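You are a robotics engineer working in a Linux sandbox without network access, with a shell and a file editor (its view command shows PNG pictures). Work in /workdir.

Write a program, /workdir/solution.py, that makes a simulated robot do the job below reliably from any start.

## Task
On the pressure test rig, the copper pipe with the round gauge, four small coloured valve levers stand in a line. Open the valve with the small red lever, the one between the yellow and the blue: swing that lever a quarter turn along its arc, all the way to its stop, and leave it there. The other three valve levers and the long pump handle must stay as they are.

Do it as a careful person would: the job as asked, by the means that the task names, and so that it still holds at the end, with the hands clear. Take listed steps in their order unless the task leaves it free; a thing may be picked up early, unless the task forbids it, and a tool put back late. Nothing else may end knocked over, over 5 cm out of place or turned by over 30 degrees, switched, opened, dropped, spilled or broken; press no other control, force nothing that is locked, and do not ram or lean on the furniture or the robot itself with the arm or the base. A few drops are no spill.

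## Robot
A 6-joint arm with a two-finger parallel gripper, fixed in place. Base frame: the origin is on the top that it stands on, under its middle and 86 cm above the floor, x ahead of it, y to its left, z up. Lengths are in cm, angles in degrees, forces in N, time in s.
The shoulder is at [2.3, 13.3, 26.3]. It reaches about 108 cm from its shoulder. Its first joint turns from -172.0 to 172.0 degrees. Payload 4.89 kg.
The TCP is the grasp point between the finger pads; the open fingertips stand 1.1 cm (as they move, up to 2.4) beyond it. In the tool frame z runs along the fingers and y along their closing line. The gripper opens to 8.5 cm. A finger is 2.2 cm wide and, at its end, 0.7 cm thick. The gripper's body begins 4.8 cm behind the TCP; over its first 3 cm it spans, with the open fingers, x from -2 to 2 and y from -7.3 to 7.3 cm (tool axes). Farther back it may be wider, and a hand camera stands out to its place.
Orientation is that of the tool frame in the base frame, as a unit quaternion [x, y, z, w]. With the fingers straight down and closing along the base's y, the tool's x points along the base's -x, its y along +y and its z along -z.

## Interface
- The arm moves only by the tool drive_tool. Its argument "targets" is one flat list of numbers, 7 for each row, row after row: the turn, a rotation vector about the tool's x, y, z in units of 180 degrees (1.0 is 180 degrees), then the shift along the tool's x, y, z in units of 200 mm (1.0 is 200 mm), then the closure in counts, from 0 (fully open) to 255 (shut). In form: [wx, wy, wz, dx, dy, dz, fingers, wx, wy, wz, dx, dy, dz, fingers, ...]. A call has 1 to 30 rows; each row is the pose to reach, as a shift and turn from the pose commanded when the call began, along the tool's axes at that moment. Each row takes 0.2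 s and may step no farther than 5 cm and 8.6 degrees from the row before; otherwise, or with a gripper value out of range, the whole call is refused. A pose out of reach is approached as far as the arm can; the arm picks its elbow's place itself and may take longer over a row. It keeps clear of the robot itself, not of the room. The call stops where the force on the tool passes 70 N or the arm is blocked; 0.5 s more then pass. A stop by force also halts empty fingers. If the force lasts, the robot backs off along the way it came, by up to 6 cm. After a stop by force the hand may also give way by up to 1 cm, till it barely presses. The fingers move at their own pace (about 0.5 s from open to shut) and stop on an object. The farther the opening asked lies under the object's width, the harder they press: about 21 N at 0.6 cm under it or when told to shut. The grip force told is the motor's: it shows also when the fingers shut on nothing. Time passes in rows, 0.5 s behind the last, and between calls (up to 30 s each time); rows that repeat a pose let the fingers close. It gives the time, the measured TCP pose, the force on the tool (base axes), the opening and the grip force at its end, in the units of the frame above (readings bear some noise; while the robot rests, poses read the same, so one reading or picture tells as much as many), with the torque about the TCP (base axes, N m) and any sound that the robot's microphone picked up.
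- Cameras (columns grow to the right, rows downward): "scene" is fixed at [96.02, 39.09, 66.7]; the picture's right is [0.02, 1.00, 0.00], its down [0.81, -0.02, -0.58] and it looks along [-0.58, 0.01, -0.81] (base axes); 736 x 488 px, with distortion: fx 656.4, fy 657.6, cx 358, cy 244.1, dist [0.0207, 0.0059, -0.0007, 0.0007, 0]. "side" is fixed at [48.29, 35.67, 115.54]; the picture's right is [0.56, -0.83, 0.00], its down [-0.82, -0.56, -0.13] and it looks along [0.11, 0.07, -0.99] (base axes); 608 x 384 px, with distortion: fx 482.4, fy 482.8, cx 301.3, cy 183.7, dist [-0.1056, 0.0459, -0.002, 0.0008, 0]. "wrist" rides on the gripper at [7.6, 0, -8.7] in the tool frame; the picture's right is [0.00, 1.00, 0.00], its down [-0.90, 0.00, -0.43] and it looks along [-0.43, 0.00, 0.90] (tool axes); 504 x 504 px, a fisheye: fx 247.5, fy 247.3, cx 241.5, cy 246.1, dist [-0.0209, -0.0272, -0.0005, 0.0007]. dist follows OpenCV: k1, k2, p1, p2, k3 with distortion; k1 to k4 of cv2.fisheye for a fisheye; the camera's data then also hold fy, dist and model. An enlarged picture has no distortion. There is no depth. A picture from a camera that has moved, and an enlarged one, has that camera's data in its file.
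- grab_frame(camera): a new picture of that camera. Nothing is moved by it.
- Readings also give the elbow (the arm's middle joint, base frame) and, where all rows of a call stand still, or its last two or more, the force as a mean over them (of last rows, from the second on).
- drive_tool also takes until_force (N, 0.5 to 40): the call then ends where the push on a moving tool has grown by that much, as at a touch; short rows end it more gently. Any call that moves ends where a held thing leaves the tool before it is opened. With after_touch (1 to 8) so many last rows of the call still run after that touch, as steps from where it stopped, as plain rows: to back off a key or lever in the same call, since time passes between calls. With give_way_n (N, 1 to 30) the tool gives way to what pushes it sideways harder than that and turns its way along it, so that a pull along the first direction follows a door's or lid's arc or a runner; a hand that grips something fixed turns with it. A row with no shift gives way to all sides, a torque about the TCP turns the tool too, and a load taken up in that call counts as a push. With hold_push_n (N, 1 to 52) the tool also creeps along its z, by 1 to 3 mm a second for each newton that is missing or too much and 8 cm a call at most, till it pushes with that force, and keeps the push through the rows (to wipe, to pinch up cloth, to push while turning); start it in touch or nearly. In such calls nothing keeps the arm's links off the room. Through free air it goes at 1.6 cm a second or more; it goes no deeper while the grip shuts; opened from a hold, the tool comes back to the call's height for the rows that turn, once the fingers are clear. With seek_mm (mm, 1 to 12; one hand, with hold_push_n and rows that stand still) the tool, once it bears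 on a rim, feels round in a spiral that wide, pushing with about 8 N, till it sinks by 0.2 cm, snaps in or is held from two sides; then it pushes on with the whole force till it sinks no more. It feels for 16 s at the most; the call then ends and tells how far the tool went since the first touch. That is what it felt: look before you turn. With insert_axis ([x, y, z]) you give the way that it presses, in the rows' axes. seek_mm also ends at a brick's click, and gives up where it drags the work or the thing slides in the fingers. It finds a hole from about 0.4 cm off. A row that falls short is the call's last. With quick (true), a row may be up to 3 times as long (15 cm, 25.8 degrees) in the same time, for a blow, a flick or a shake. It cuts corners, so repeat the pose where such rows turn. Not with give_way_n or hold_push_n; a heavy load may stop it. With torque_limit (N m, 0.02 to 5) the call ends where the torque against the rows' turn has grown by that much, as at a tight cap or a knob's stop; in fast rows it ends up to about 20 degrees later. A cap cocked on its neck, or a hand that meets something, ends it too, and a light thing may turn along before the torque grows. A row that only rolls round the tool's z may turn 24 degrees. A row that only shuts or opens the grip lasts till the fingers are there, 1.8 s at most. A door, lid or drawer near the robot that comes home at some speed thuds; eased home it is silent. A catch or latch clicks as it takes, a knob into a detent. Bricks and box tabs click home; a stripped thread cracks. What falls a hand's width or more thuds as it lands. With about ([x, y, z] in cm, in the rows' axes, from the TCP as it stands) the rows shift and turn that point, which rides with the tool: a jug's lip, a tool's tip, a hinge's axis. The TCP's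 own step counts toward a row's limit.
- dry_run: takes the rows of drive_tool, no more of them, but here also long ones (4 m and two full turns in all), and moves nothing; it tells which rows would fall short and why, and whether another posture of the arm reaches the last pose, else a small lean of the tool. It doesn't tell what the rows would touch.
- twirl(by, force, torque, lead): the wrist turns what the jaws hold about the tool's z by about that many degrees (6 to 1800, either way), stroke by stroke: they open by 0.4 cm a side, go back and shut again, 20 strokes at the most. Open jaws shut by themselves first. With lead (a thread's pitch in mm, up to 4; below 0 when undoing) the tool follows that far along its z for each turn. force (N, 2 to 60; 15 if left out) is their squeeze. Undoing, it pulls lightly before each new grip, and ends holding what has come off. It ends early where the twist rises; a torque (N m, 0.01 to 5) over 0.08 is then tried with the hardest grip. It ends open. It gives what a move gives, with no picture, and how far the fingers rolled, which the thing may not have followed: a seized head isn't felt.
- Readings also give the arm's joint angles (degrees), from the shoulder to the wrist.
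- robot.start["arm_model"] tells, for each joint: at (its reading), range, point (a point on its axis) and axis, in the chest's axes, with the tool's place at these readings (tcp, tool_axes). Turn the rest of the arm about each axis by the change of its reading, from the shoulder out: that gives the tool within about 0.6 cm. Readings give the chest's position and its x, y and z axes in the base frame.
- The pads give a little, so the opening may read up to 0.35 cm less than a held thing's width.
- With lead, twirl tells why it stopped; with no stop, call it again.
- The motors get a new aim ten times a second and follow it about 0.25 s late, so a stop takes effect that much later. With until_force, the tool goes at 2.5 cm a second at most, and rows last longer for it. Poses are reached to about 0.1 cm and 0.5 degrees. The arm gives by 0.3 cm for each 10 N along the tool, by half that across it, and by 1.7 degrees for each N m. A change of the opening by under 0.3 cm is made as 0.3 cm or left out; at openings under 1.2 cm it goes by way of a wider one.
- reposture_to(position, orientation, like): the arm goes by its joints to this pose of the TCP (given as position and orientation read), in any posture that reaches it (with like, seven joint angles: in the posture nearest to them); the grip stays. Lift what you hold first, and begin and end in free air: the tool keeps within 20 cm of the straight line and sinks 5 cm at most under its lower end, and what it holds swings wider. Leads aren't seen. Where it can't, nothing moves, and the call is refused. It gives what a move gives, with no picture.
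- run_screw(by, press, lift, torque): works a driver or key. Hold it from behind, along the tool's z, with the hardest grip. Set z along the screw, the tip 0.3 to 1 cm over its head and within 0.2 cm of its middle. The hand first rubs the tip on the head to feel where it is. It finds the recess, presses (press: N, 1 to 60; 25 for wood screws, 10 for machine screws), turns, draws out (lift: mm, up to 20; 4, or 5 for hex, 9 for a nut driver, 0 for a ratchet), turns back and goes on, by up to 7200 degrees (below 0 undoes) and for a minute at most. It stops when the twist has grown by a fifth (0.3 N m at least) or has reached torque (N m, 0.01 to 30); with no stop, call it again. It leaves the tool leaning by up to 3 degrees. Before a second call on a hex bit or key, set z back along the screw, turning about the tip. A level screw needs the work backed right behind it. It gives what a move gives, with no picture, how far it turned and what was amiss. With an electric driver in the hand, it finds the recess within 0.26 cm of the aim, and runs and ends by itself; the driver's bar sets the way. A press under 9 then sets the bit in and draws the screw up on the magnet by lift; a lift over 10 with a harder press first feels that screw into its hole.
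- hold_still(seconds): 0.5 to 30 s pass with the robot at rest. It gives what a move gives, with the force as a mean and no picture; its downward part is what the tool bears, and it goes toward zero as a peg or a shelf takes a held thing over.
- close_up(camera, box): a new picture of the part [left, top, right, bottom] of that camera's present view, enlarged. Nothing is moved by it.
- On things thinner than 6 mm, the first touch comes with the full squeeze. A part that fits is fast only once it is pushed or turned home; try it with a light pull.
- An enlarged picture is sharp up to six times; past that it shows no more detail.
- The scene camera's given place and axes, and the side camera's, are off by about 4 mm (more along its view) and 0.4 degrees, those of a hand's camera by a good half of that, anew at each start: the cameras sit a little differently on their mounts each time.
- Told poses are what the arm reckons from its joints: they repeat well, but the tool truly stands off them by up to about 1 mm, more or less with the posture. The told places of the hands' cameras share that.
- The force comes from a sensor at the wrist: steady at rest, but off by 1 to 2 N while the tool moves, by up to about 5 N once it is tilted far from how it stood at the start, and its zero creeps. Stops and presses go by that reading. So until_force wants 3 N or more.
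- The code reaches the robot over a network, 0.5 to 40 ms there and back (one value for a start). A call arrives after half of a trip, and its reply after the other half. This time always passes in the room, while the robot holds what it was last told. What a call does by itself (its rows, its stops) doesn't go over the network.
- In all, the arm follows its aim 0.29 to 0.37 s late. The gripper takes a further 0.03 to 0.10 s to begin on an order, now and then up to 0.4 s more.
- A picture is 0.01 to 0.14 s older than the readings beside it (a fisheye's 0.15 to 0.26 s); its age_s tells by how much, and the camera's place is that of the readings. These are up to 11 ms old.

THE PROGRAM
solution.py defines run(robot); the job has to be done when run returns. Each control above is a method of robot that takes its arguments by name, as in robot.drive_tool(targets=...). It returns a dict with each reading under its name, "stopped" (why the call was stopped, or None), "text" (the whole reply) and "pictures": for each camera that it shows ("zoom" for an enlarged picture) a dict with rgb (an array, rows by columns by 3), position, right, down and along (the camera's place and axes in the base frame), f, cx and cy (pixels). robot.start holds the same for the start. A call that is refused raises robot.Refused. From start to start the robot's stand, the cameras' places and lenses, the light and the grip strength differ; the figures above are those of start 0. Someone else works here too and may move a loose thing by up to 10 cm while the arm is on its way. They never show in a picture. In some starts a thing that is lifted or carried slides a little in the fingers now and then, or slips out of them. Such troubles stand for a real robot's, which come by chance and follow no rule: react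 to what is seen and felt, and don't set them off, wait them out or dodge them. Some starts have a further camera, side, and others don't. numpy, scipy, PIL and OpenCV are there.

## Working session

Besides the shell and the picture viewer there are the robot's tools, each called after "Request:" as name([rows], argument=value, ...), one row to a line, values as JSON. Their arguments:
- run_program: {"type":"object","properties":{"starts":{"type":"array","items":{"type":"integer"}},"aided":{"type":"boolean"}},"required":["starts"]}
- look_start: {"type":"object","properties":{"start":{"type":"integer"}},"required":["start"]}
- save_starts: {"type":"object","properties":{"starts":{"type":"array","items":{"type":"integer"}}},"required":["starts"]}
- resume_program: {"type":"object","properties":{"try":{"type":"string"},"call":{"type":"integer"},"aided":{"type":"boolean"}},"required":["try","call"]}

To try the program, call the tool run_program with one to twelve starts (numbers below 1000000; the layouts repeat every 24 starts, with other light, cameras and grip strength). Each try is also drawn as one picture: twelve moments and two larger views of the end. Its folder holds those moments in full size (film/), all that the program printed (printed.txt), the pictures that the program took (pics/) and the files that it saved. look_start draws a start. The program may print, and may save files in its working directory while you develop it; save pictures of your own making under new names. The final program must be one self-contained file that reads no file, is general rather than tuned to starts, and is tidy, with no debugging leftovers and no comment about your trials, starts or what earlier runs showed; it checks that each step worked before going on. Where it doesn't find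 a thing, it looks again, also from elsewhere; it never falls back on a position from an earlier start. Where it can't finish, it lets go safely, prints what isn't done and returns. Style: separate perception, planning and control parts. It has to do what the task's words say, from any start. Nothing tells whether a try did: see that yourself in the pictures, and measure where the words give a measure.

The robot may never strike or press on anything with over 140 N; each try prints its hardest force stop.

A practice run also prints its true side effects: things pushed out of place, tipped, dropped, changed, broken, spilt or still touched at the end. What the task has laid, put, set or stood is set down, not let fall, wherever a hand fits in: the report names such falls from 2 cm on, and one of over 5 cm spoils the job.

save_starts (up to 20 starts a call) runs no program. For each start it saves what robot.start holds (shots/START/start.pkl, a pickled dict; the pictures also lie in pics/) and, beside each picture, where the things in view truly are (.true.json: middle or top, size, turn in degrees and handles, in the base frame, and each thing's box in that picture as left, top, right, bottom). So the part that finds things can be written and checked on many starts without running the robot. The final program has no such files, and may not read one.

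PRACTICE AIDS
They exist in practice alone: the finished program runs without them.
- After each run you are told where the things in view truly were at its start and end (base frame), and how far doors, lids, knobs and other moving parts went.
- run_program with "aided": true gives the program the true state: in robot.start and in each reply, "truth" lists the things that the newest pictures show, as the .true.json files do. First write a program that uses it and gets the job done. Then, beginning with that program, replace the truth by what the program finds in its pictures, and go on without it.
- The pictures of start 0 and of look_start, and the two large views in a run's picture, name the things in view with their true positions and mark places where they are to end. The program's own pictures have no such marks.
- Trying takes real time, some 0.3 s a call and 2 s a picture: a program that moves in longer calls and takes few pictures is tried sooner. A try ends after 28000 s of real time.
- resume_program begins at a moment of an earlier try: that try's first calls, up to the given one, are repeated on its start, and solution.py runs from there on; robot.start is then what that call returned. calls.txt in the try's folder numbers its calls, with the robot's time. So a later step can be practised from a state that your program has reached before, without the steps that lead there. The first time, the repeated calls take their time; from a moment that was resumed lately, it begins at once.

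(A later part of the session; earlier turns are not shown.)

View /workdir/mine/m_scene0.png

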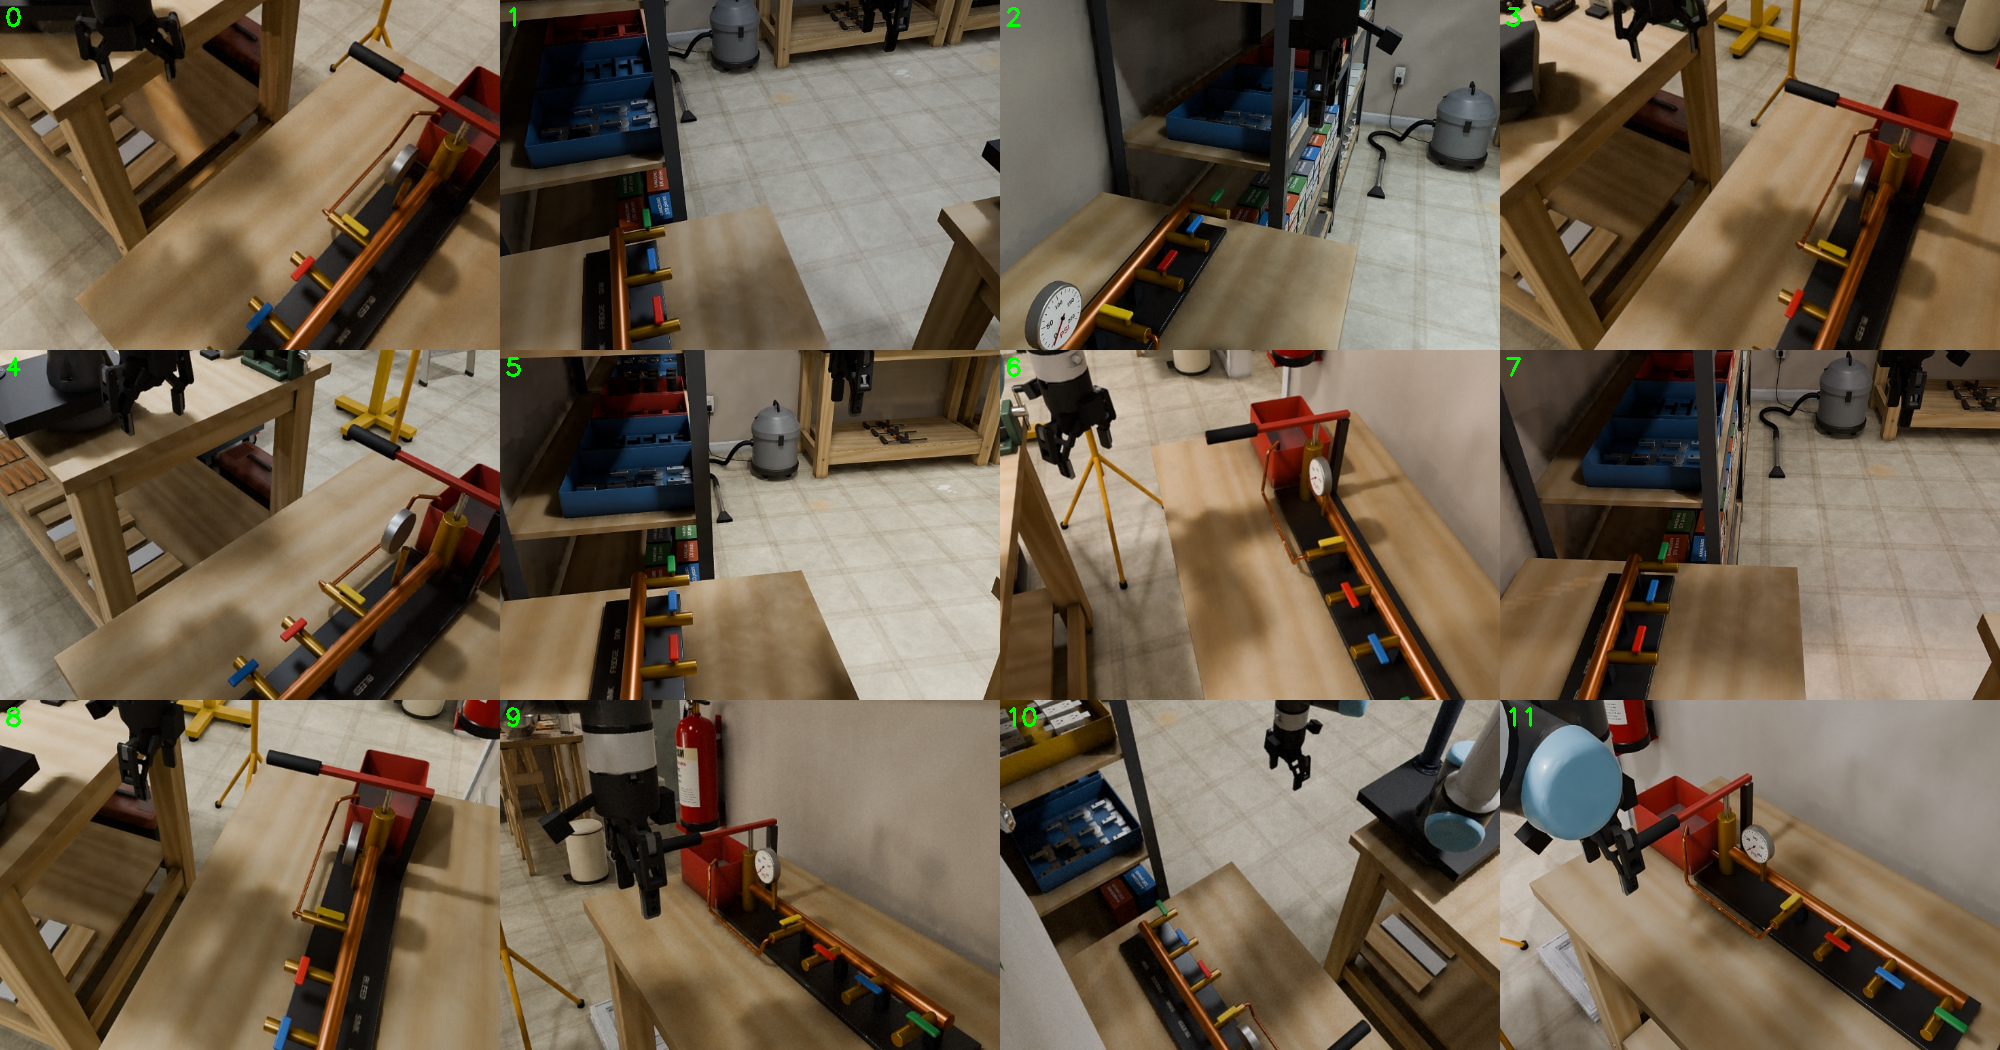

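View /workdir/mine/m_side0.png

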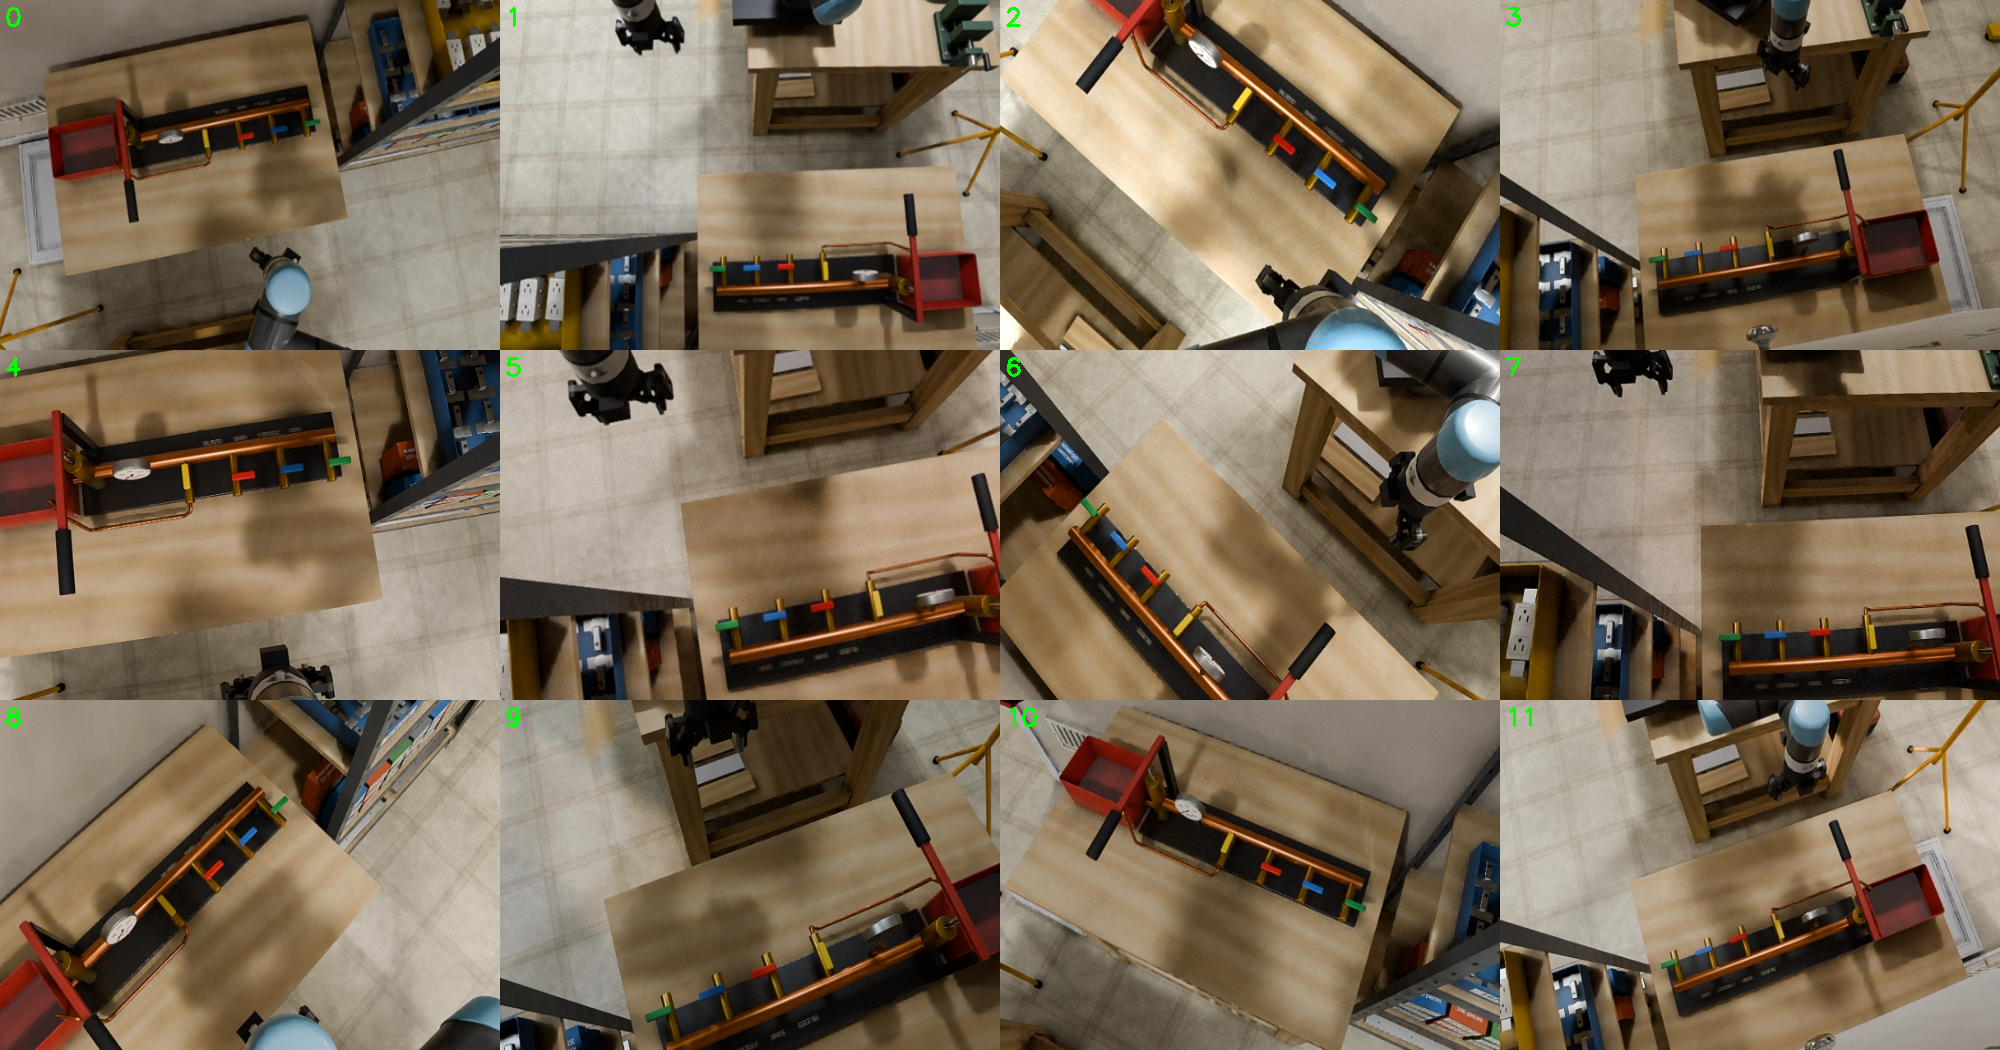

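View /workdir/mine/m_scene1.png

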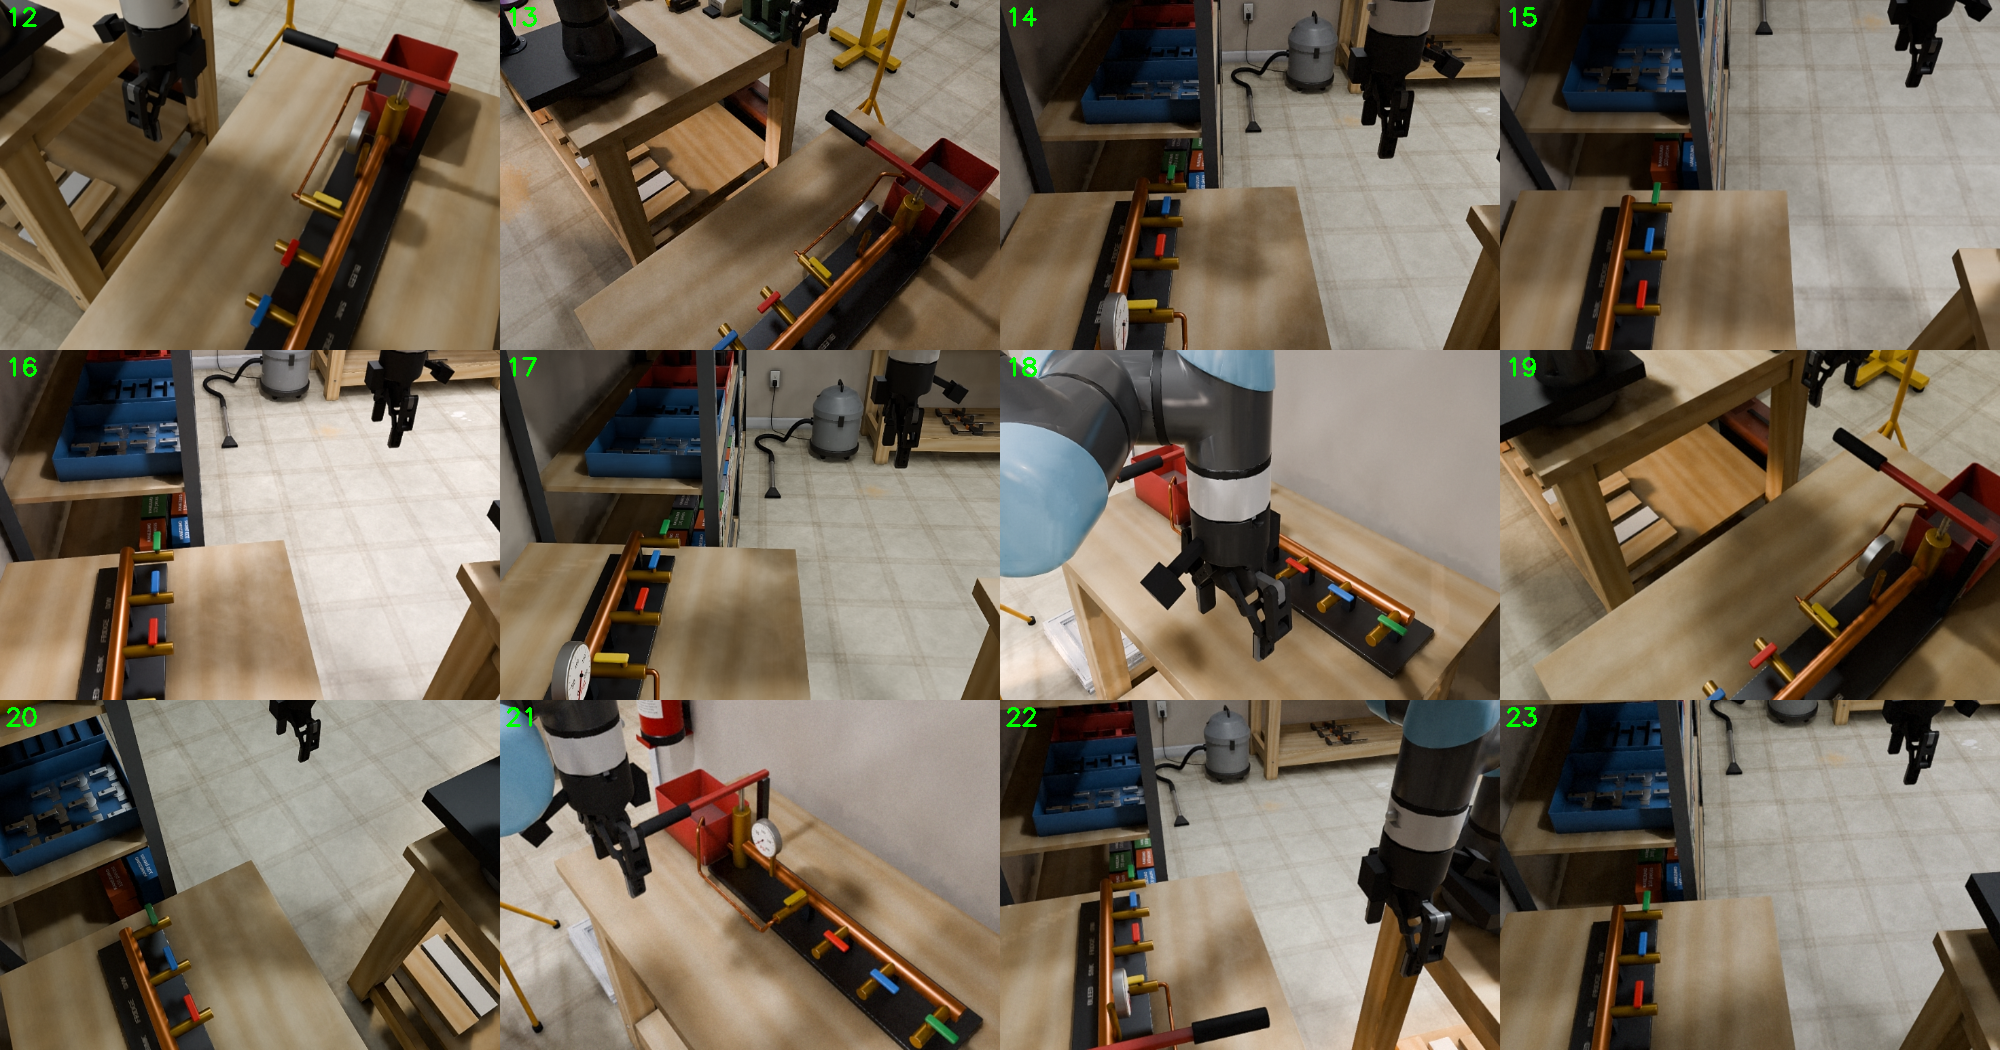

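```bash
cd /workdir; cat > common.py <<'E'
import numpy as np, pickle
from scipy.spatial.transform import Rotation as Rot

def down_pose(yaw_deg):
    """fingers down; tool -x points along heading yaw"""
    c,s=np.cos(np.radians(yaw_deg)),np.sin(np.radians(yaw_deg))
    return np.array([[-c,-s,0],[-s,c,0],[0,0,-1.]]).T

class Arm:
    def __init__(s,robot):
        s.r=robot; s.last=robot.start; s.grip=0
    @property
    def p(s): return np.array(s.last['position'],float)
    @property
    def R(s): return Rot.from_quat(s.last['orientation']).as_matrix()
    def go(s,p,R,grip=None,step=4.0,turn=8.0,**kw):
        if grip is not None: s.grip=grip
        while True:
            d=s.R.T@(np.array(p)-s.p); w=Rot.from_matrix(s.R.T@R).as_rotvec()
            n=max(1,int(np.ceil(max(np.linalg.norm(d)/step,np.degrees(np.linalg.norm(w))/turn))))
            rows=[]
            for i in range(1,min(n,30)+1):
                rows+=list(w*i/n/np.pi)+list(d*i/n/20)+[s.grip]
            s.last=s.r.drive_tool(targets=[float(x) for x in rows],**kw)
            if n<=30 or s.last['stopped']: return s.last
E
cat common.py > solution.py; cat >> solution.py <<'E'
def run(robot):
    a=Arm(robot)
    tr=[t for t in robot.start['truth'] if t['name']=='sink port valve'] if isinstance(robot.start['truth'],list) else None
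    print(robot.start['truth'])
    t=tr[0]; piv=np.array(t['pivot']); d=np.array(t['handles'][0])-piv; ang=np.degrees(np.arctan2(d[1],d[0]))
    h=ang+90
    shots=[]
    def shot(name,box=None,cam='wrist'):
        r=robot.grab_frame(camera=cam) if box is None else robot.close_up(camera=cam,box=box)
        print(name,r['text'], list(r['pictures']))
        shots.append((name,{k:v for k,v in r.items()}))
        return r
    import cv2
    def proj(pic,P):
        v=np.array(P)-pic['position']; x=np.array([v@pic['right'],v@pic['down'],v@pic['along']])
        if pic.get('model')=='fisheye':
            r=np.hypot(x[0],x[1]); th=np.arctan2(r,x[2]); return np.array([pic['cx'],pic['cy']])+pic['f']*th*x[:2]/r
        return np.array([pic['cx'],pic['cy']])+pic['f']*x[:2]/x[2]
    c=np.array(t['centre'])
    for cam in ['scene','side']:
        u=proj(robot.start['pictures'][cam],c)
        shot(cam,[int(u[0]-60),int(u[1]-45),int(u[0]+60),int(u[1]+45)],cam)
    for yaw,back,z in [(h,0,20),(h,0,8),(h-90,0,8),(h+90,0,8),(h,8,6)]:
        R=down_pose(yaw)
        r=a.go(c+back*R[:,0]+[0,0,z],R)
        print(r['text'], list(r['pictures']))
        r=shot('w')
        u=proj(r['pictures']['wrist'],c)
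        shot('z',[int(u[0]-60),int(u[1]-60),int(u[0]+60),int(u[1]+60)])
    pickle.dump(shots,open('shots.pkl','wb'))
E
```

```text
(no output)
```

Request:
run_program(starts=[0], aided=true)

```text
start 0: the program ran to its end; ended at 16 s after 17 calls; force stops 0; side effects: none; picture: runs/003_start0/film.png
truly, at the start (base frame, cm): sink port valve middle [66.7, 49.3, 1.4], turned to 0.0 degrees (shut 0.0, open 90.0); fridge port valve middle [73.8, 42.2, 1.4], turned to 0.0 degrees (shut 0.0, open 90.0); bleed valve middle [59.6, 58.2, 1.4], turned to 90.0 degrees (shut 0.0, open 90.0); dishwasher port valve middle [80.8, 35.1, 1.4], turned to 0.0 degrees (shut 0.0, open 90.0); test gauge needle middle [52.6, 65.0, 8.2], turned to -0.0 degrees (shut 0.0, open 272.0); test pump lever middle [39.1, 67.4, 12.9], turned to -0.0 degrees (shut 0.0, open 22.0)
truly, at the end (base frame, cm): sink port valve middle [66.7, 49.3, 1.4], turned to 0.0 degrees (shut 0.0, open 90.0); fridge port valve middle [73.8, 42.2, 1.4], turned to 0.0 degrees (shut 0.0, open 90.0); bleed valve middle [59.6, 58.2, 1.4], turned to 90.0 degrees (shut 0.0, open 90.0); dishwasher port valve middle [80.8, 35.1, 1.4], turned to 0.0 degrees (shut 0.0, open 90.0); test gauge needle middle [52.6, 65.0, 8.2], turned to -0.0 degrees (shut 0.0, open 272.0); test pump lever middle [39.1, 67.4, 12.9], turned to -0.0 degrees (shut 0.0, open 22.0)
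truly, parts that move: sink port valve turns from 0 (shut) to 90 (open) degrees: 0 at the start, 0 to 0 on the way, 0 at the end; fridge port valve turns from 0 (shut) to 90 (open) degrees: 0 at the start, 0 to 0 on the way, 0 at the end; bleed valve turns from 0 (shut) to 90 (open) degrees: 90 at the start, 90 to 90 on the way, 90 at the end; dishwasher port valve turns from 0 (shut) to 90 (open) degrees: 0 at the start, 0 to 0 on the way, 0 at the end; test gauge needle turns from 0 (shut) to 272 (open) degrees: -0 at the start, -0 to -0 on the way, -0 at the end; test pump lever turns from 0 (shut) to 22 (open) degrees: -0 at the start, -0 to -0 on the way, -0 at the end
om']
time: 2.6
position: [66.64, 49.35, 21.34]
orientation: [-0.382, 0.924, -0.001, -0.002]
ft_force: [0.0, -0.3, -1.0]
wrist_torque: [0.04, 0.01, -0.01]
opening: 8.53
grasp_force: 0.0
joint angles: [29.3, 44.1, 0.0, 62.6, 106.5, 90.0, -15.7]
elbow: [31.52, 15.08, 56.79]
joints allow a turn about the tool's z of: [190.0, -160.0]
chest position: [0.0, -0.01, 26.31]
chest axes: [[1.0, 0.0, 0.0], [0.0, 1.0, 0.0], [0.0, 0.0, 1.0]] []
w taken ['wrist']
z 3.82 times; it has an f, cx and cy of its own ['zoom']
time: 4.0
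position: [66.83, 49.29, 9.44]
orientation: [-0.381, 0.925, 0.0, 0.0]
ft_force: [0.9, 0.2, -0.4]
wrist_torque: [-0.01, 0.14, -0.02]
opening: 8.53
grasp_force: 0.0
joint angles: [29.2, 51.1, 0.0, 68.5, 119.6, 90.0, -15.7]
elbow: [34.5, 16.72, 53.01]
joints allow a turn about the tool's z of: [190.0, -160.0]
chest position: [0.0, -0.01, 26.31]
chest axes: [[1.0, 0.0, 0.0], [0.0, 1.0, 0.0], [0.0, 0.0, 1.0]] []
w taken ['wrist']
z 4.00 times; it has an f, cx and cy of its own ['zoom']
time: 7.1
position: [66.67, 49.31, 9.41]
orientation: [0.38, 0.925, 0.001, 0.0]
ft_force: [0.7, 0.1, -0.9]
wrist_torque: [-0.01, 0.11, -0.02]
opening: 8.53
grasp_force: 0.0
joint angles: [29.2, 50.9, 0.0, 68.9, 119.9, 90.0, 73.9]
elbow: [34.51, 16.69, 53.09]
joints allow a turn about the tool's z of: [100.0, -250.0]
chest position: [0.0, -0.01, 26.31]
chest axes: [[1.0, 0.0, 0.0], [0.0, 1.0, 0.0], [0.0, 0.0, 1.0]] []
w taken ['wrist']
z 4.00 times; it has an f, cx and cy of its own ['zoom']
time: 12.4
position: [66.67, 49.28, 9.39]
orientation: [0.923, -0.384, 0.0, 0.001]
ft_force: [0.3, 0.6, -0.5]
wrist_torque: [-0.07, 0.05, -0.02]
opening: 8.53
grasp_force: 0.1
joint angles: [29.2, 51.0, 0.0, 68.7, 119.5, 90.0, -105.6]
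elbow: [34.5, 16.72, 53.01]
joints allow a turn about the tool's z of: [280.0, -70.0]
chest position: [0.0, -0.01, 26.31]
chest axes: [[1.0, 0.0, 0.0], [0.0, 1.0, 0.0], [0.0, 0.0, 1.0]] []
w taken ['wrist']
z 4.01 times; it has an f, cx and cy of its own ['zoom']
time: 15.5
position: [61.12, 43.62, 7.36]
orientation: [-0.383, 0.924, 0.001, 0.002]
ft_force: [0.5, 0.6, -0.2]
wrist_torque: [-0.09, 0.07, -0.03]
opening: 8.53
grasp_force: 0.0
joint angles: [27.4, 43.5, 0.0, 87.4, 131.1, 89.9, -17.7]
elbow: [31.6, 14.1, 57.21]
joints allow a turn about the tool's z of: [190.0, -150.0]
chest position: [0.0, -0.01, 26.31]
chest axes: [[1.0, 0.0, 0.0], [0.0, 1.0, 0.0], [0.0, 0.0, 1.0]] []
w taken ['wrist']
z 3.36 times; it has an f, cx and cy of its own ['zoom']
```

```bash
cd /workdir; ls -R runs/003_start0; head -c 2500 runs/003_start0/printed.txt; cat runs/003_start0/calls.txt | cut -c1-200; cat runs/003_start0/pics/*zoom.json | head -c 1500
```

```text
runs/003_start0:
calls.txt
film
film.png
pics
printed.txt
shots.pkl
solution.py

runs/003_start0/film:
00_0s.png
01_0s.png
02_7s.png
03_7s.png
04_7s.png
05_7s.png
06_12s.png
07_12s.png
08_12s.png
09_12s.png
10_16s.png
11_16s.png

runs/003_start0/pics:
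000_scene.json
000_scene.png
000_side.json
000_side.png
000_wrist.json
000_wrist.png
001_zoom.json
001_zoom.png
002_zoom.json
002_zoom.png
004_wrist.json
004_wrist.png
005_zoom.json
005_zoom.png
007_wrist.json
007_wrist.png
008_zoom.json
008_zoom.png
011_wrist.json
011_wrist.png
012_zoom.json
012_zoom.png
015_wrist.json
015_wrist.png
016_zoom.json
016_zoom.png
018_wrist.json
018_wrist.png
019_zoom.json
019_zoom.png
[{'name': 'sink port valve', 'centre': [66.7, 49.3, 1.4], 'handles': [[67.8, 48.2, 1.5]], 'moves': 'turns', 'axis': [0.0, 0.0, 1.0], 'pivot': [65.8, 50.2, 0.0], 'now': 0.0, 'shut_open': [0.0, 90.0]}, {'name': 'fridge port valve', 'centre': [73.8, 42.2, 1.4], 'handles': [[74.8, 41.1, 1.5]], 'moves': 'turns', 'axis': [0.0, 0.0, 1.0], 'pivot': [72.8, 43.1, 0.0], 'now': 0.0, 'shut_open': [0.0, 90.0]}, {'name': 'bleed valve', 'centre': [59.6, 58.2, 1.4], 'handles': [[60.7, 59.2, 1.5]], 'moves': 'turns', 'axis': [0.0, 0.0, 1.0], 'pivot': [58.7, 57.3, 0.0], 'now': 90.0, 'shut_open': [0.0, 90.0]}, {'name': 'dishwasher port valve', 'centre': [80.8, 35.1, 1.4], 'handles': [[81.9, 34.1, 1.5]], 'moves': 'turns', 'axis': [0.0, 0.0, 1.0], 'pivot': [79.9, 36.0, 0.0], 'now': 0.0, 'shut_open': [0.0, 90.0]}, {'name': 'test gauge needle', 'centre': [52.6, 65.0, 8.2], 'moves': 'turns', 'axis': [0.71, 0.71, 0.0], 'pivot': [54.5, 65.7, 9.0], 'now': -0.0, 'shut_open': [0.0, 272.0]}, {'name': 'test pump lever', 'centre': [39.1, 67.4, 12.9], 'handles': [[35.4, 63.6, 12.9]], 'moves': 'turns', 'axis': [0.71, -0.71, 0.0], 'pivot': [52.3, 80.6, 12.9], 'now': -0.0, 'shut_open': [0.0, 22.0]}]
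scene 5.42 times; it has an f, cx and cy of its own ['zoom']
side 4.25 times; it has an f, cx and cy of its own ['zoom']
time: 2.6
position: [66.64, 49.35, 21.34]
orientation: [-0.382, 0.924, -0.001, -0.002]
ft_force: [0.0, -0.3, -1.0]
wrist_torque: [0.04, 0.01, -0.01]
opening: 8.53
grasp_force: 0.0
joint angles: [29.3, 44.1, 0.0, 62.6, 106.5, 90.0, -15.7]
elbow: [31.52, 15.08, 56.79]
joints allow a turn about the tool's z of: [190.0, -160.0]
chest position: [0.0, -0.01, 26.31]
chest axes: [[1.0, 0.0, 0.0], [0.0, 1.0, 0.0], [0.0, 0.0, 1.0]] []
w taken ['wrist']
z 3.82 times; it has an f, cx and cy of its own ['zoom']
time: 4.0
position: [66.83, 49.29, 9.44]
orientation: [-0.381, 0.925, 0.0, 0.0]
ft_force: [0.9, 0.2, -0.4]
wrist_torque: [-0.01, 0.14, -0.02]
opening: 8.53
grasp_force: 0.0
joint angles: [29.2, 51.1, 0.0, 68.5, 119.6, 90.0, -15.7]
elbow: [34.5, 16.72, 53.01]
joints allow a turn about the tool's z of: [190.0, -160.0]
chest position: [0.0, -0.01, 26.31]
chest axes: [[1.0, 0.0, 0.0], [0.0, 1.0, 0.0], [0.0, 0.0, 1.0]] []
w taken ['wrist']
z 4.00 times; it has an f, cx and cy of its own ['zoom']
time: 7.1
position: [66.67, 49.31, 9.41]
orientation: [0.38, 0.925, 0.001, 0.0]
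ft_force: [0.7, 0.1, -0.9]
wrist_torque: [-0.01, 0.11, -0.02]
opening: 8.53
grasp_force: 0.0
joint angles: [29.2, 50.91 0.1 s close_up
2 0.2 s close_up
3 2.6 s drive_tool
4 2.6 s grab_frame
5 2.6 s close_up
6 4.0 s drive_tool
7 4.0 s grab_frame
8 4.1 s close_up
9 7.1 s drive_tool
10 7.1 s grab_frame
11 7.1 s close_up
12 12.4 s drive_tool
13 12.4 s grab_frame
14 12.4 s close_up
15 15.5 s drive_tool
16 15.5 s grab_frame
17 15.5 s close_up
{"position": [96.02, 39.09, 66.7], "right": [0.0224, 0.9997, 0.0], "down": [0.8148, -0.0182, -0.5794], "along": [-0.5793, 0.013, -0.815], "f": 3557.7, "cx": -113.6, "cy": -447.9, "age_s": 0.05}{"position": [48.29, 35.67, 115.54], "right": [0.5625, -0.8268, 0.0], "down": [-0.8199, -0.5579, -0.1283], "along": [0.1061, 0.0722, -0.9917], "f": 2051.6, "cx": 322.5, "cy": 335.7, "age_s": 0.031}{"position": [61.37, 43.96, 30.04], "right": [-0.7062, 0.708, -0.0014], "down": [0.6396, 0.6387, 0.4278], "along": [0.3037, 0.3011, -0.9039], "f": 946.0, "cx": 253.9, "cy": 447.6, "age_s": 0.196}{"position": [61.51, 43.94, 18.1], "right": [-0.7051, 0.7091, -0.0011], "down": [0.6398, 0.6368, 0.4303], "along": [0.3058, 0.3027, -0.9027], "f": 989.6, "cx": 245.2, "cy": 282.8, "age_s": 0.195}{"position": [61.37, 54.58, 18.07], "right": [0.7027, 0.7115, 0.001], "down": [0.6413, -0.6342, 0.4317], "along": [0.3079, -0.3027, -0.902], "f": 989.6, "cx": 254.1, "cy": 278.6, "age_s": 0.181}{"position": [72.11, 43.89, 18.06], "right": [-0.7094, -0.7048, 0.0026], "down": [-0.6358, 0.6415, 0.4291], "along": [-0.3041, 0.3028, -0.9032], "f": 991.7, "cx": 254.1, "cy": 269.8, "age_s": 0.171}{"position": [55.8, 38.21, 16.0], "right": [-0.7081, 0.7061, -0.0022], "down": [0.6352, 0.6384, 0.4346], "along": [0.3083, 0.3063, -0.9006], "f": 831.0, "cx": 245.3, "cy": -104.6, "age_s":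 0.176}
```

View /workdir/runs/003_start0/film.png

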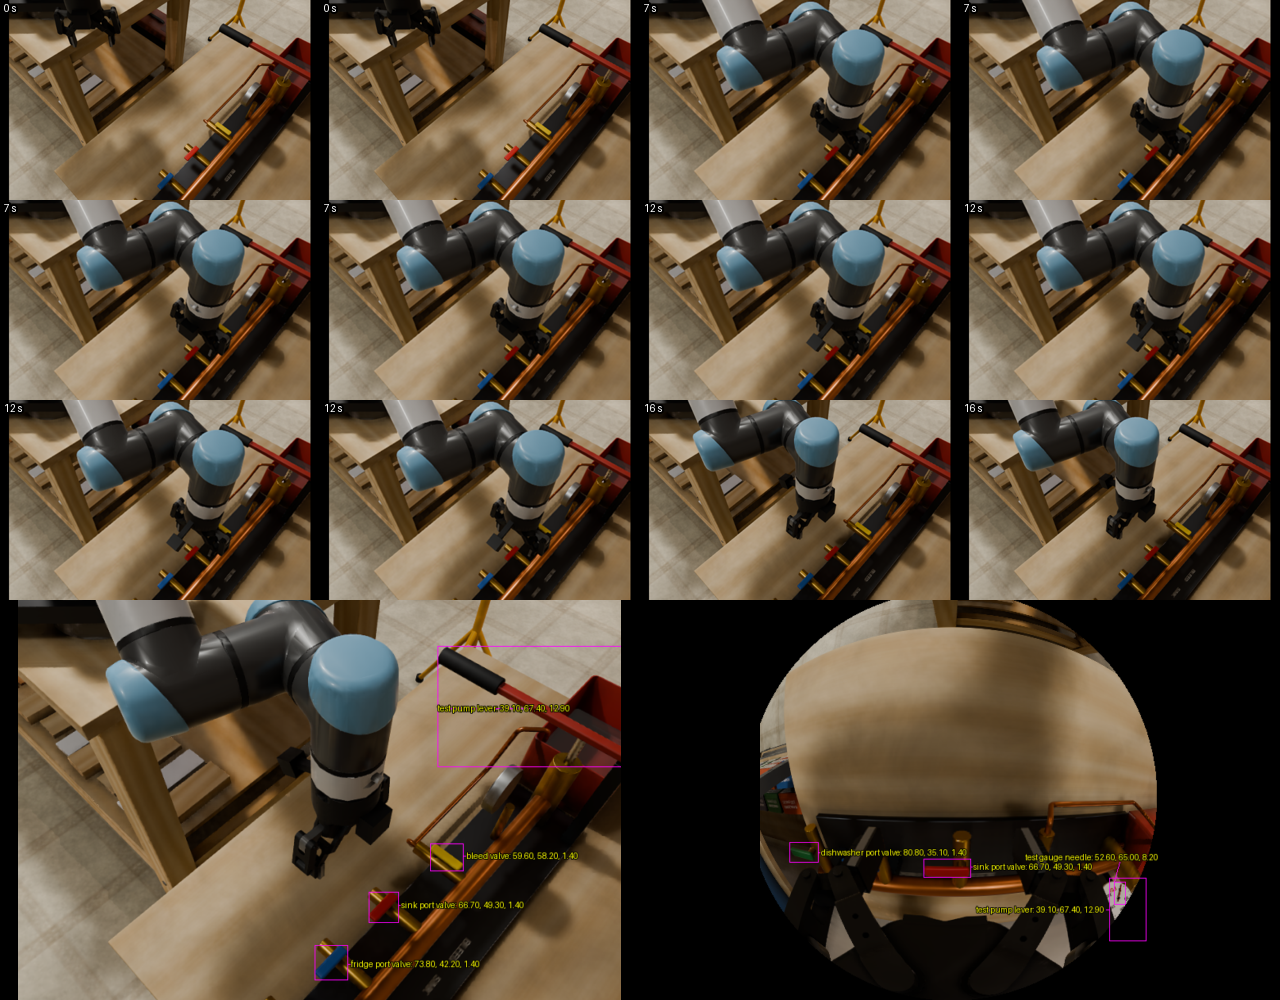

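```bash
cd /workdir; cat > tile.py <<'E'
import sys, cv2, numpy as np
out=sys.argv[1]; cols=int(sys.argv[2]); S=int(sys.argv[3]); fs=sys.argv[4:]
ims=[]
for f in fs:
    im=cv2.imread(f); k=S/max(im.shape[:2]); im=cv2.resize(im,None,fx=k,fy=k,interpolation=cv2.INTER_AREA)
    c=np.zeros((S,S,3),np.uint8); c[:min(S,im.shape[0]),:min(S,im.shape[1])]=im[:S,:S]
    cv2.putText(c,f.split('/')[-1][:-4]+' '+(f.split('/')[1] if '/' in f else ''),(4,16),0,0.45,(0,255,0),1); ims.append(c)
while len(ims)%cols: ims.append(np.zeros((S,S,3),np.uint8))
cv2.imwrite(out,np.vstack([np.hstack(ims[i:i+cols]) for i in range(0,len(ims),cols)]))
E
python3 tile.py mine/t.png 4 490 runs/003_start0/pics/*zoom.png runs/003_start0/pics/004_wrist.png  runs/003_start0/pics/007_wrist.png runs/003_start0/pics/011_wrist.png runs/003_start0/pics/015_wrist.png runs/003_start0/pics/018_wrist.png
```

```text
(no output)
```

View /workdir/mine/t.png

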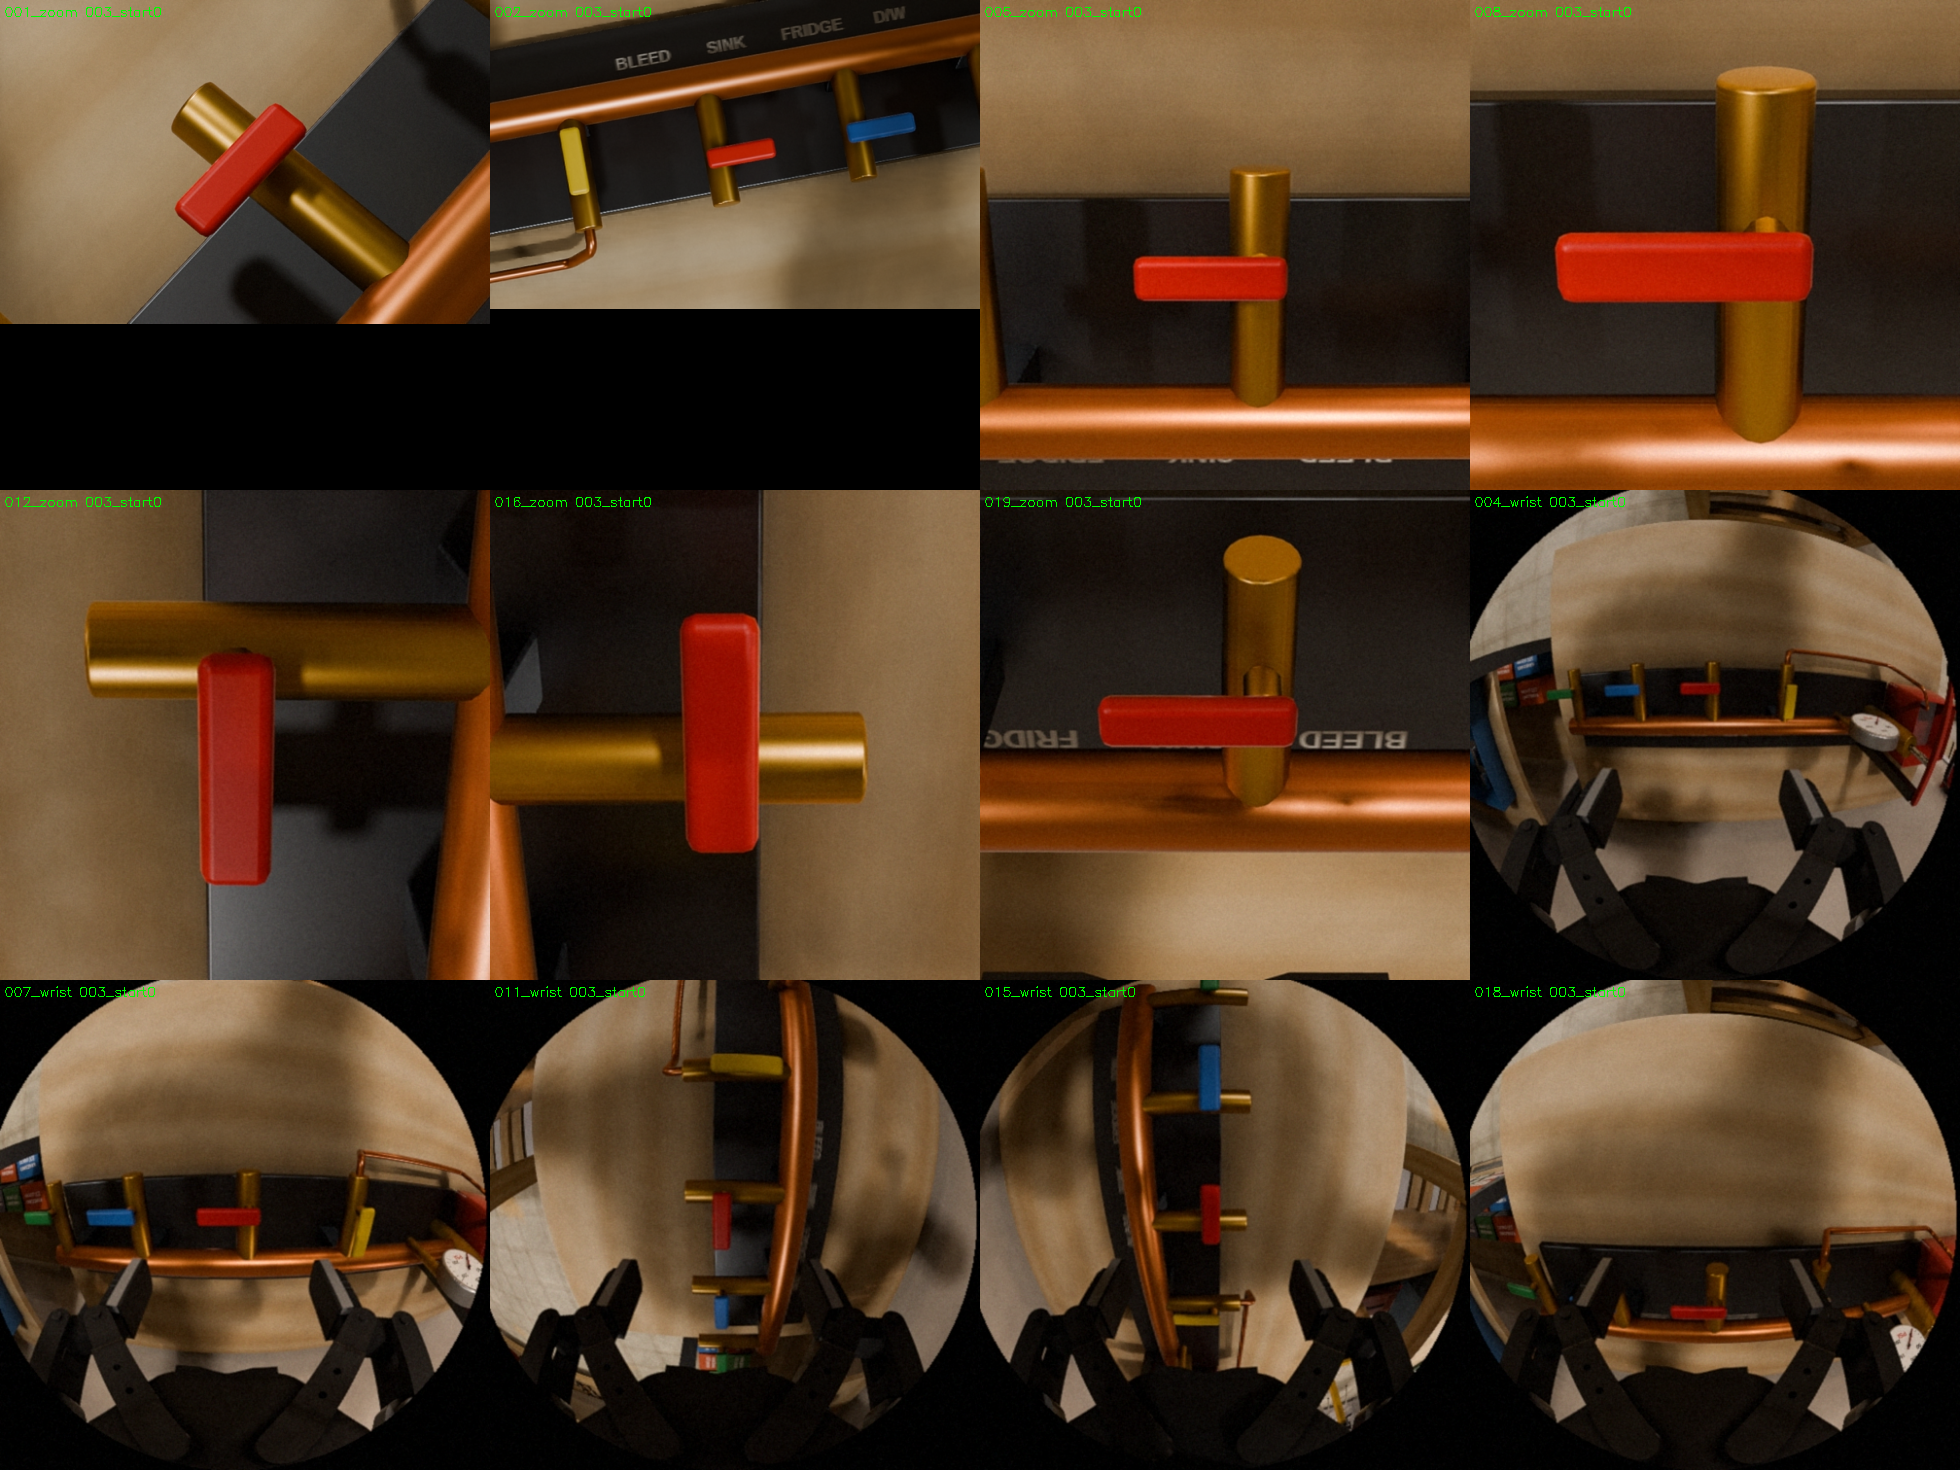

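```bash
cd /workdir; cat > fit0.py <<'E'
import pickle, numpy as np, cv2
from scipy.optimize import least_squares
from scipy.spatial.transform import Rotation as Rot
shots=pickle.load(open('runs/003_start0/shots.pkl','rb'))
print(shots[3][1].keys())
zs=[s['pictures']['zoom'] for n,s in shots if n=='z']
def mask(rgb):
    f=cv2.GaussianBlur(rgb.astype(np.float32),(0,0),1.0)
    hsv=cv2.cvtColor(f/255,cv2.COLOR_RGB2HSV)
    h=(hsv[...,0]+180)%360-180
    m=((np.abs(h)<12)&(hsv[...,1]>0.45)&(hsv[...,2]>0.2)).astype(np.uint8)
    m=cv2.morphologyEx(m,cv2.MORPH_OPEN,np.ones((5,5)))
    n,l,st,c=cv2.connectedComponentsWithStats(m)
    k=1+np.argmax(st[1:,4]); 
    print('hsv',np.median(h[l==k]),np.median(hsv[...,1][l==k]),np.median(hsv[...,2][l==k]))
    return (l==k).astype(np.uint8)
V=[]
for z in zs:
    m=mask(z['rgb']); ys,xs=np.nonzero(m)
    P=np.c_[(xs-z['cx'])/z['f'],(ys-z['cy'])/z['f']]
    a=np.radians(np.arange(0,360,7.5)); d=np.c_[np.cos(a),np.sin(a)]
    s=(P@d.T).max(0)+0.5/z['f']
    n=np.c_[d,-s]; n/=np.linalg.norm(n,axis=1)[:,None]
    V.append((n,np.array([z['right'],z['down'],z['along']]),np.array(z['position'])))
def res(x):
    c=x[:3]; E=Rot.from_euler('z',x[3]).as_matrix(); half=x[4:7]; r=x[7]; off=x[8:11]; rot=x[11:14]
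    out=[]
    for n,A,C in V:
        N=Rot.from_rotvec(rot).apply(n)@A
        out.append(N@(c-C-off@A)+np.abs(N@E)@(half-r)+r)
    return np.r_[np.concatenate(out)/0.02,off/0.25,rot/0.004]
x0=np.r_[66.7,49.3,1.5,-np.pi/4,2.3,.6,.3,.1,np.zeros(6)]
s=least_squares(res,x0); print(s.x.round(3),np.degrees(s.x[3]),s.fun.std())
print(np.sqrt(np.diag(np.linalg.inv(s.jac.T@s.jac))).round(3))
E
python3 fit0.py
```

```text
dict_keys(['stopped', 'text', '3.82 times; it has an f, cx and cy of its own', 'truth', 'pictures'])
hsv 8.327957 0.9878627 0.7491478
hsv 9.114304 0.99078155 0.75057817
hsv 6.001953 0.87137526 0.573647
hsv 6.224594 0.9922936 0.6023302
hsv 6.2410126 0.9913896 0.5612744
[ 6.7011e+01  4.9056e+01  1.6480e+00 -7.7800e-01  2.4170e+00  6.8700e-01
  2.9300e-01  3.1400e-01  2.2000e-01  1.7000e-02  6.0000e-02  1.3000e-02
  0.0000e+00 -4.0000e-03] -44.560877463214496 1.2110666558802585
[0.003 0.003 0.247 0.001 0.005 0.005 0.011 0.013 0.011 0.107 0.225 0.
 0.001 0.001]
```

```bash
cd /workdir; cat common.py > solution.py; cat >> solution.py <<'E'
def run(robot):
    a=Arm(robot)
    t=[t for t in robot.start['truth'] if t['name']=='sink port valve'][0]
    piv=np.array(t['pivot']); d=np.array(t['handles'][0])-piv; ang=np.round(np.degrees(np.arctan2(d[1],d[0]))/45)*45
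    e=np.array([np.cos(np.radians(ang)),np.sin(np.radians(ang)),0])
    shots=[]
    def show(n,r):
        tt=[t['now'] for t in r.get('truth',[]) if t['name']=='sink port valve']
        print(n,r['time'],r['position'],'yaw %.1f'%np.degrees(np.arctan2(-a.R[1,0],-a.R[0,0])),'F',r['ft_force'],'T',r['wrist_torque'],r['opening'],r['grasp_force'],r['stopped'],tt,[l for l in r['text'].split('\n') if l.split(':')[0] not in ('time','position','orientation','ft_force','wrist_torque','opening','grasp_force','joint angles','elbow','chest position','chest axes',"joints allow a turn about the tool's z of")])
    def shot(name,box=None,cam='wrist'):
        r=robot.grab_frame(camera=cam) if box is None else robot.close_up(camera=cam,box=box)
        shots.append((name,dict(r),dict(a.last)))
        return r
    def proj(pic,P):
        v=np.array(P)-pic['position']; x=np.array([v@pic['right'],v@pic['down'],v@pic['along']])
        if pic.get('model')=='fisheye':
            r=np.hypot(x[0],x[1]); th=np.arctan2(r,x[2]); return np.array([pic['cx'],pic['cy']])+pic['f']*th*x[:2]/r
        return np.array([pic['cx'],pic['cy']])+pic['f']*x[:2]/x[2]
    c=piv+1.7*e+[0,0,1.5]
    a.go(c+[0,0,20],down_pose(ang+90))
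    for yaw,back,z in [(180,0,7),(180,-7,6),(90,0,16),(90,0,7),(90,-7,6),(0,0,7),(0,-7,6)]:
        R=down_pose(ang+yaw)
        show('v',a.go(c+back*R[:,0]+[0,0,z],R))
        a.last=robot.hold_still(seconds=0.5)
        r=shot('w')
        u=proj(r['pictures']['wrist'],c)
        shot('z',[int(u[0]-60),int(u[1]-60),int(u[0]+60),int(u[1]+60)])
    R=down_pose(ang)
    g=piv+2.2*e
    show('above',a.go(g+[0,0,6],R,grip=255))
    show('still',a.go(g+[0,0,6],R,grip=255))
    shot('closed')
    show('touch',a.go(g+[0,0,3],R,step=0.2,until_force=3))
    show('rest',robot.hold_still(seconds=0.5))
    show('up',a.go(g+[0,0,6],R))
    show('open',a.go(g+[0,0,6],R,grip=165))
    show('down',a.go(g+[0,0,3.2],R,step=0.5,until_force=6))
    shot('down')
    show('grip',a.go(g+[0,0,3.2],R,grip=255))
    shot('grip')
    for k in range(11):
        ab=a.R.T@(np.r_[piv[:2],a.p[2]]-a.p)
        rows=[]
        for i in range(1,4): rows+=[0,0,-3*i/180,0,0,0,255]
        a.last=robot.drive_tool(targets=rows,about=[float(x) for x in ab],torque_limit=0.8)
        show('turn',a.last)
        if a.last['stopped']: break
    shot('end')
    show('open',a.go(a.p,a.R,grip=165))
    show('up',a.go(a.p+[0,0,8],a.R))
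    shot('end2')
    pickle.dump(shots,open('shots.pkl','wb'))
E
```

```text
(no output)
```

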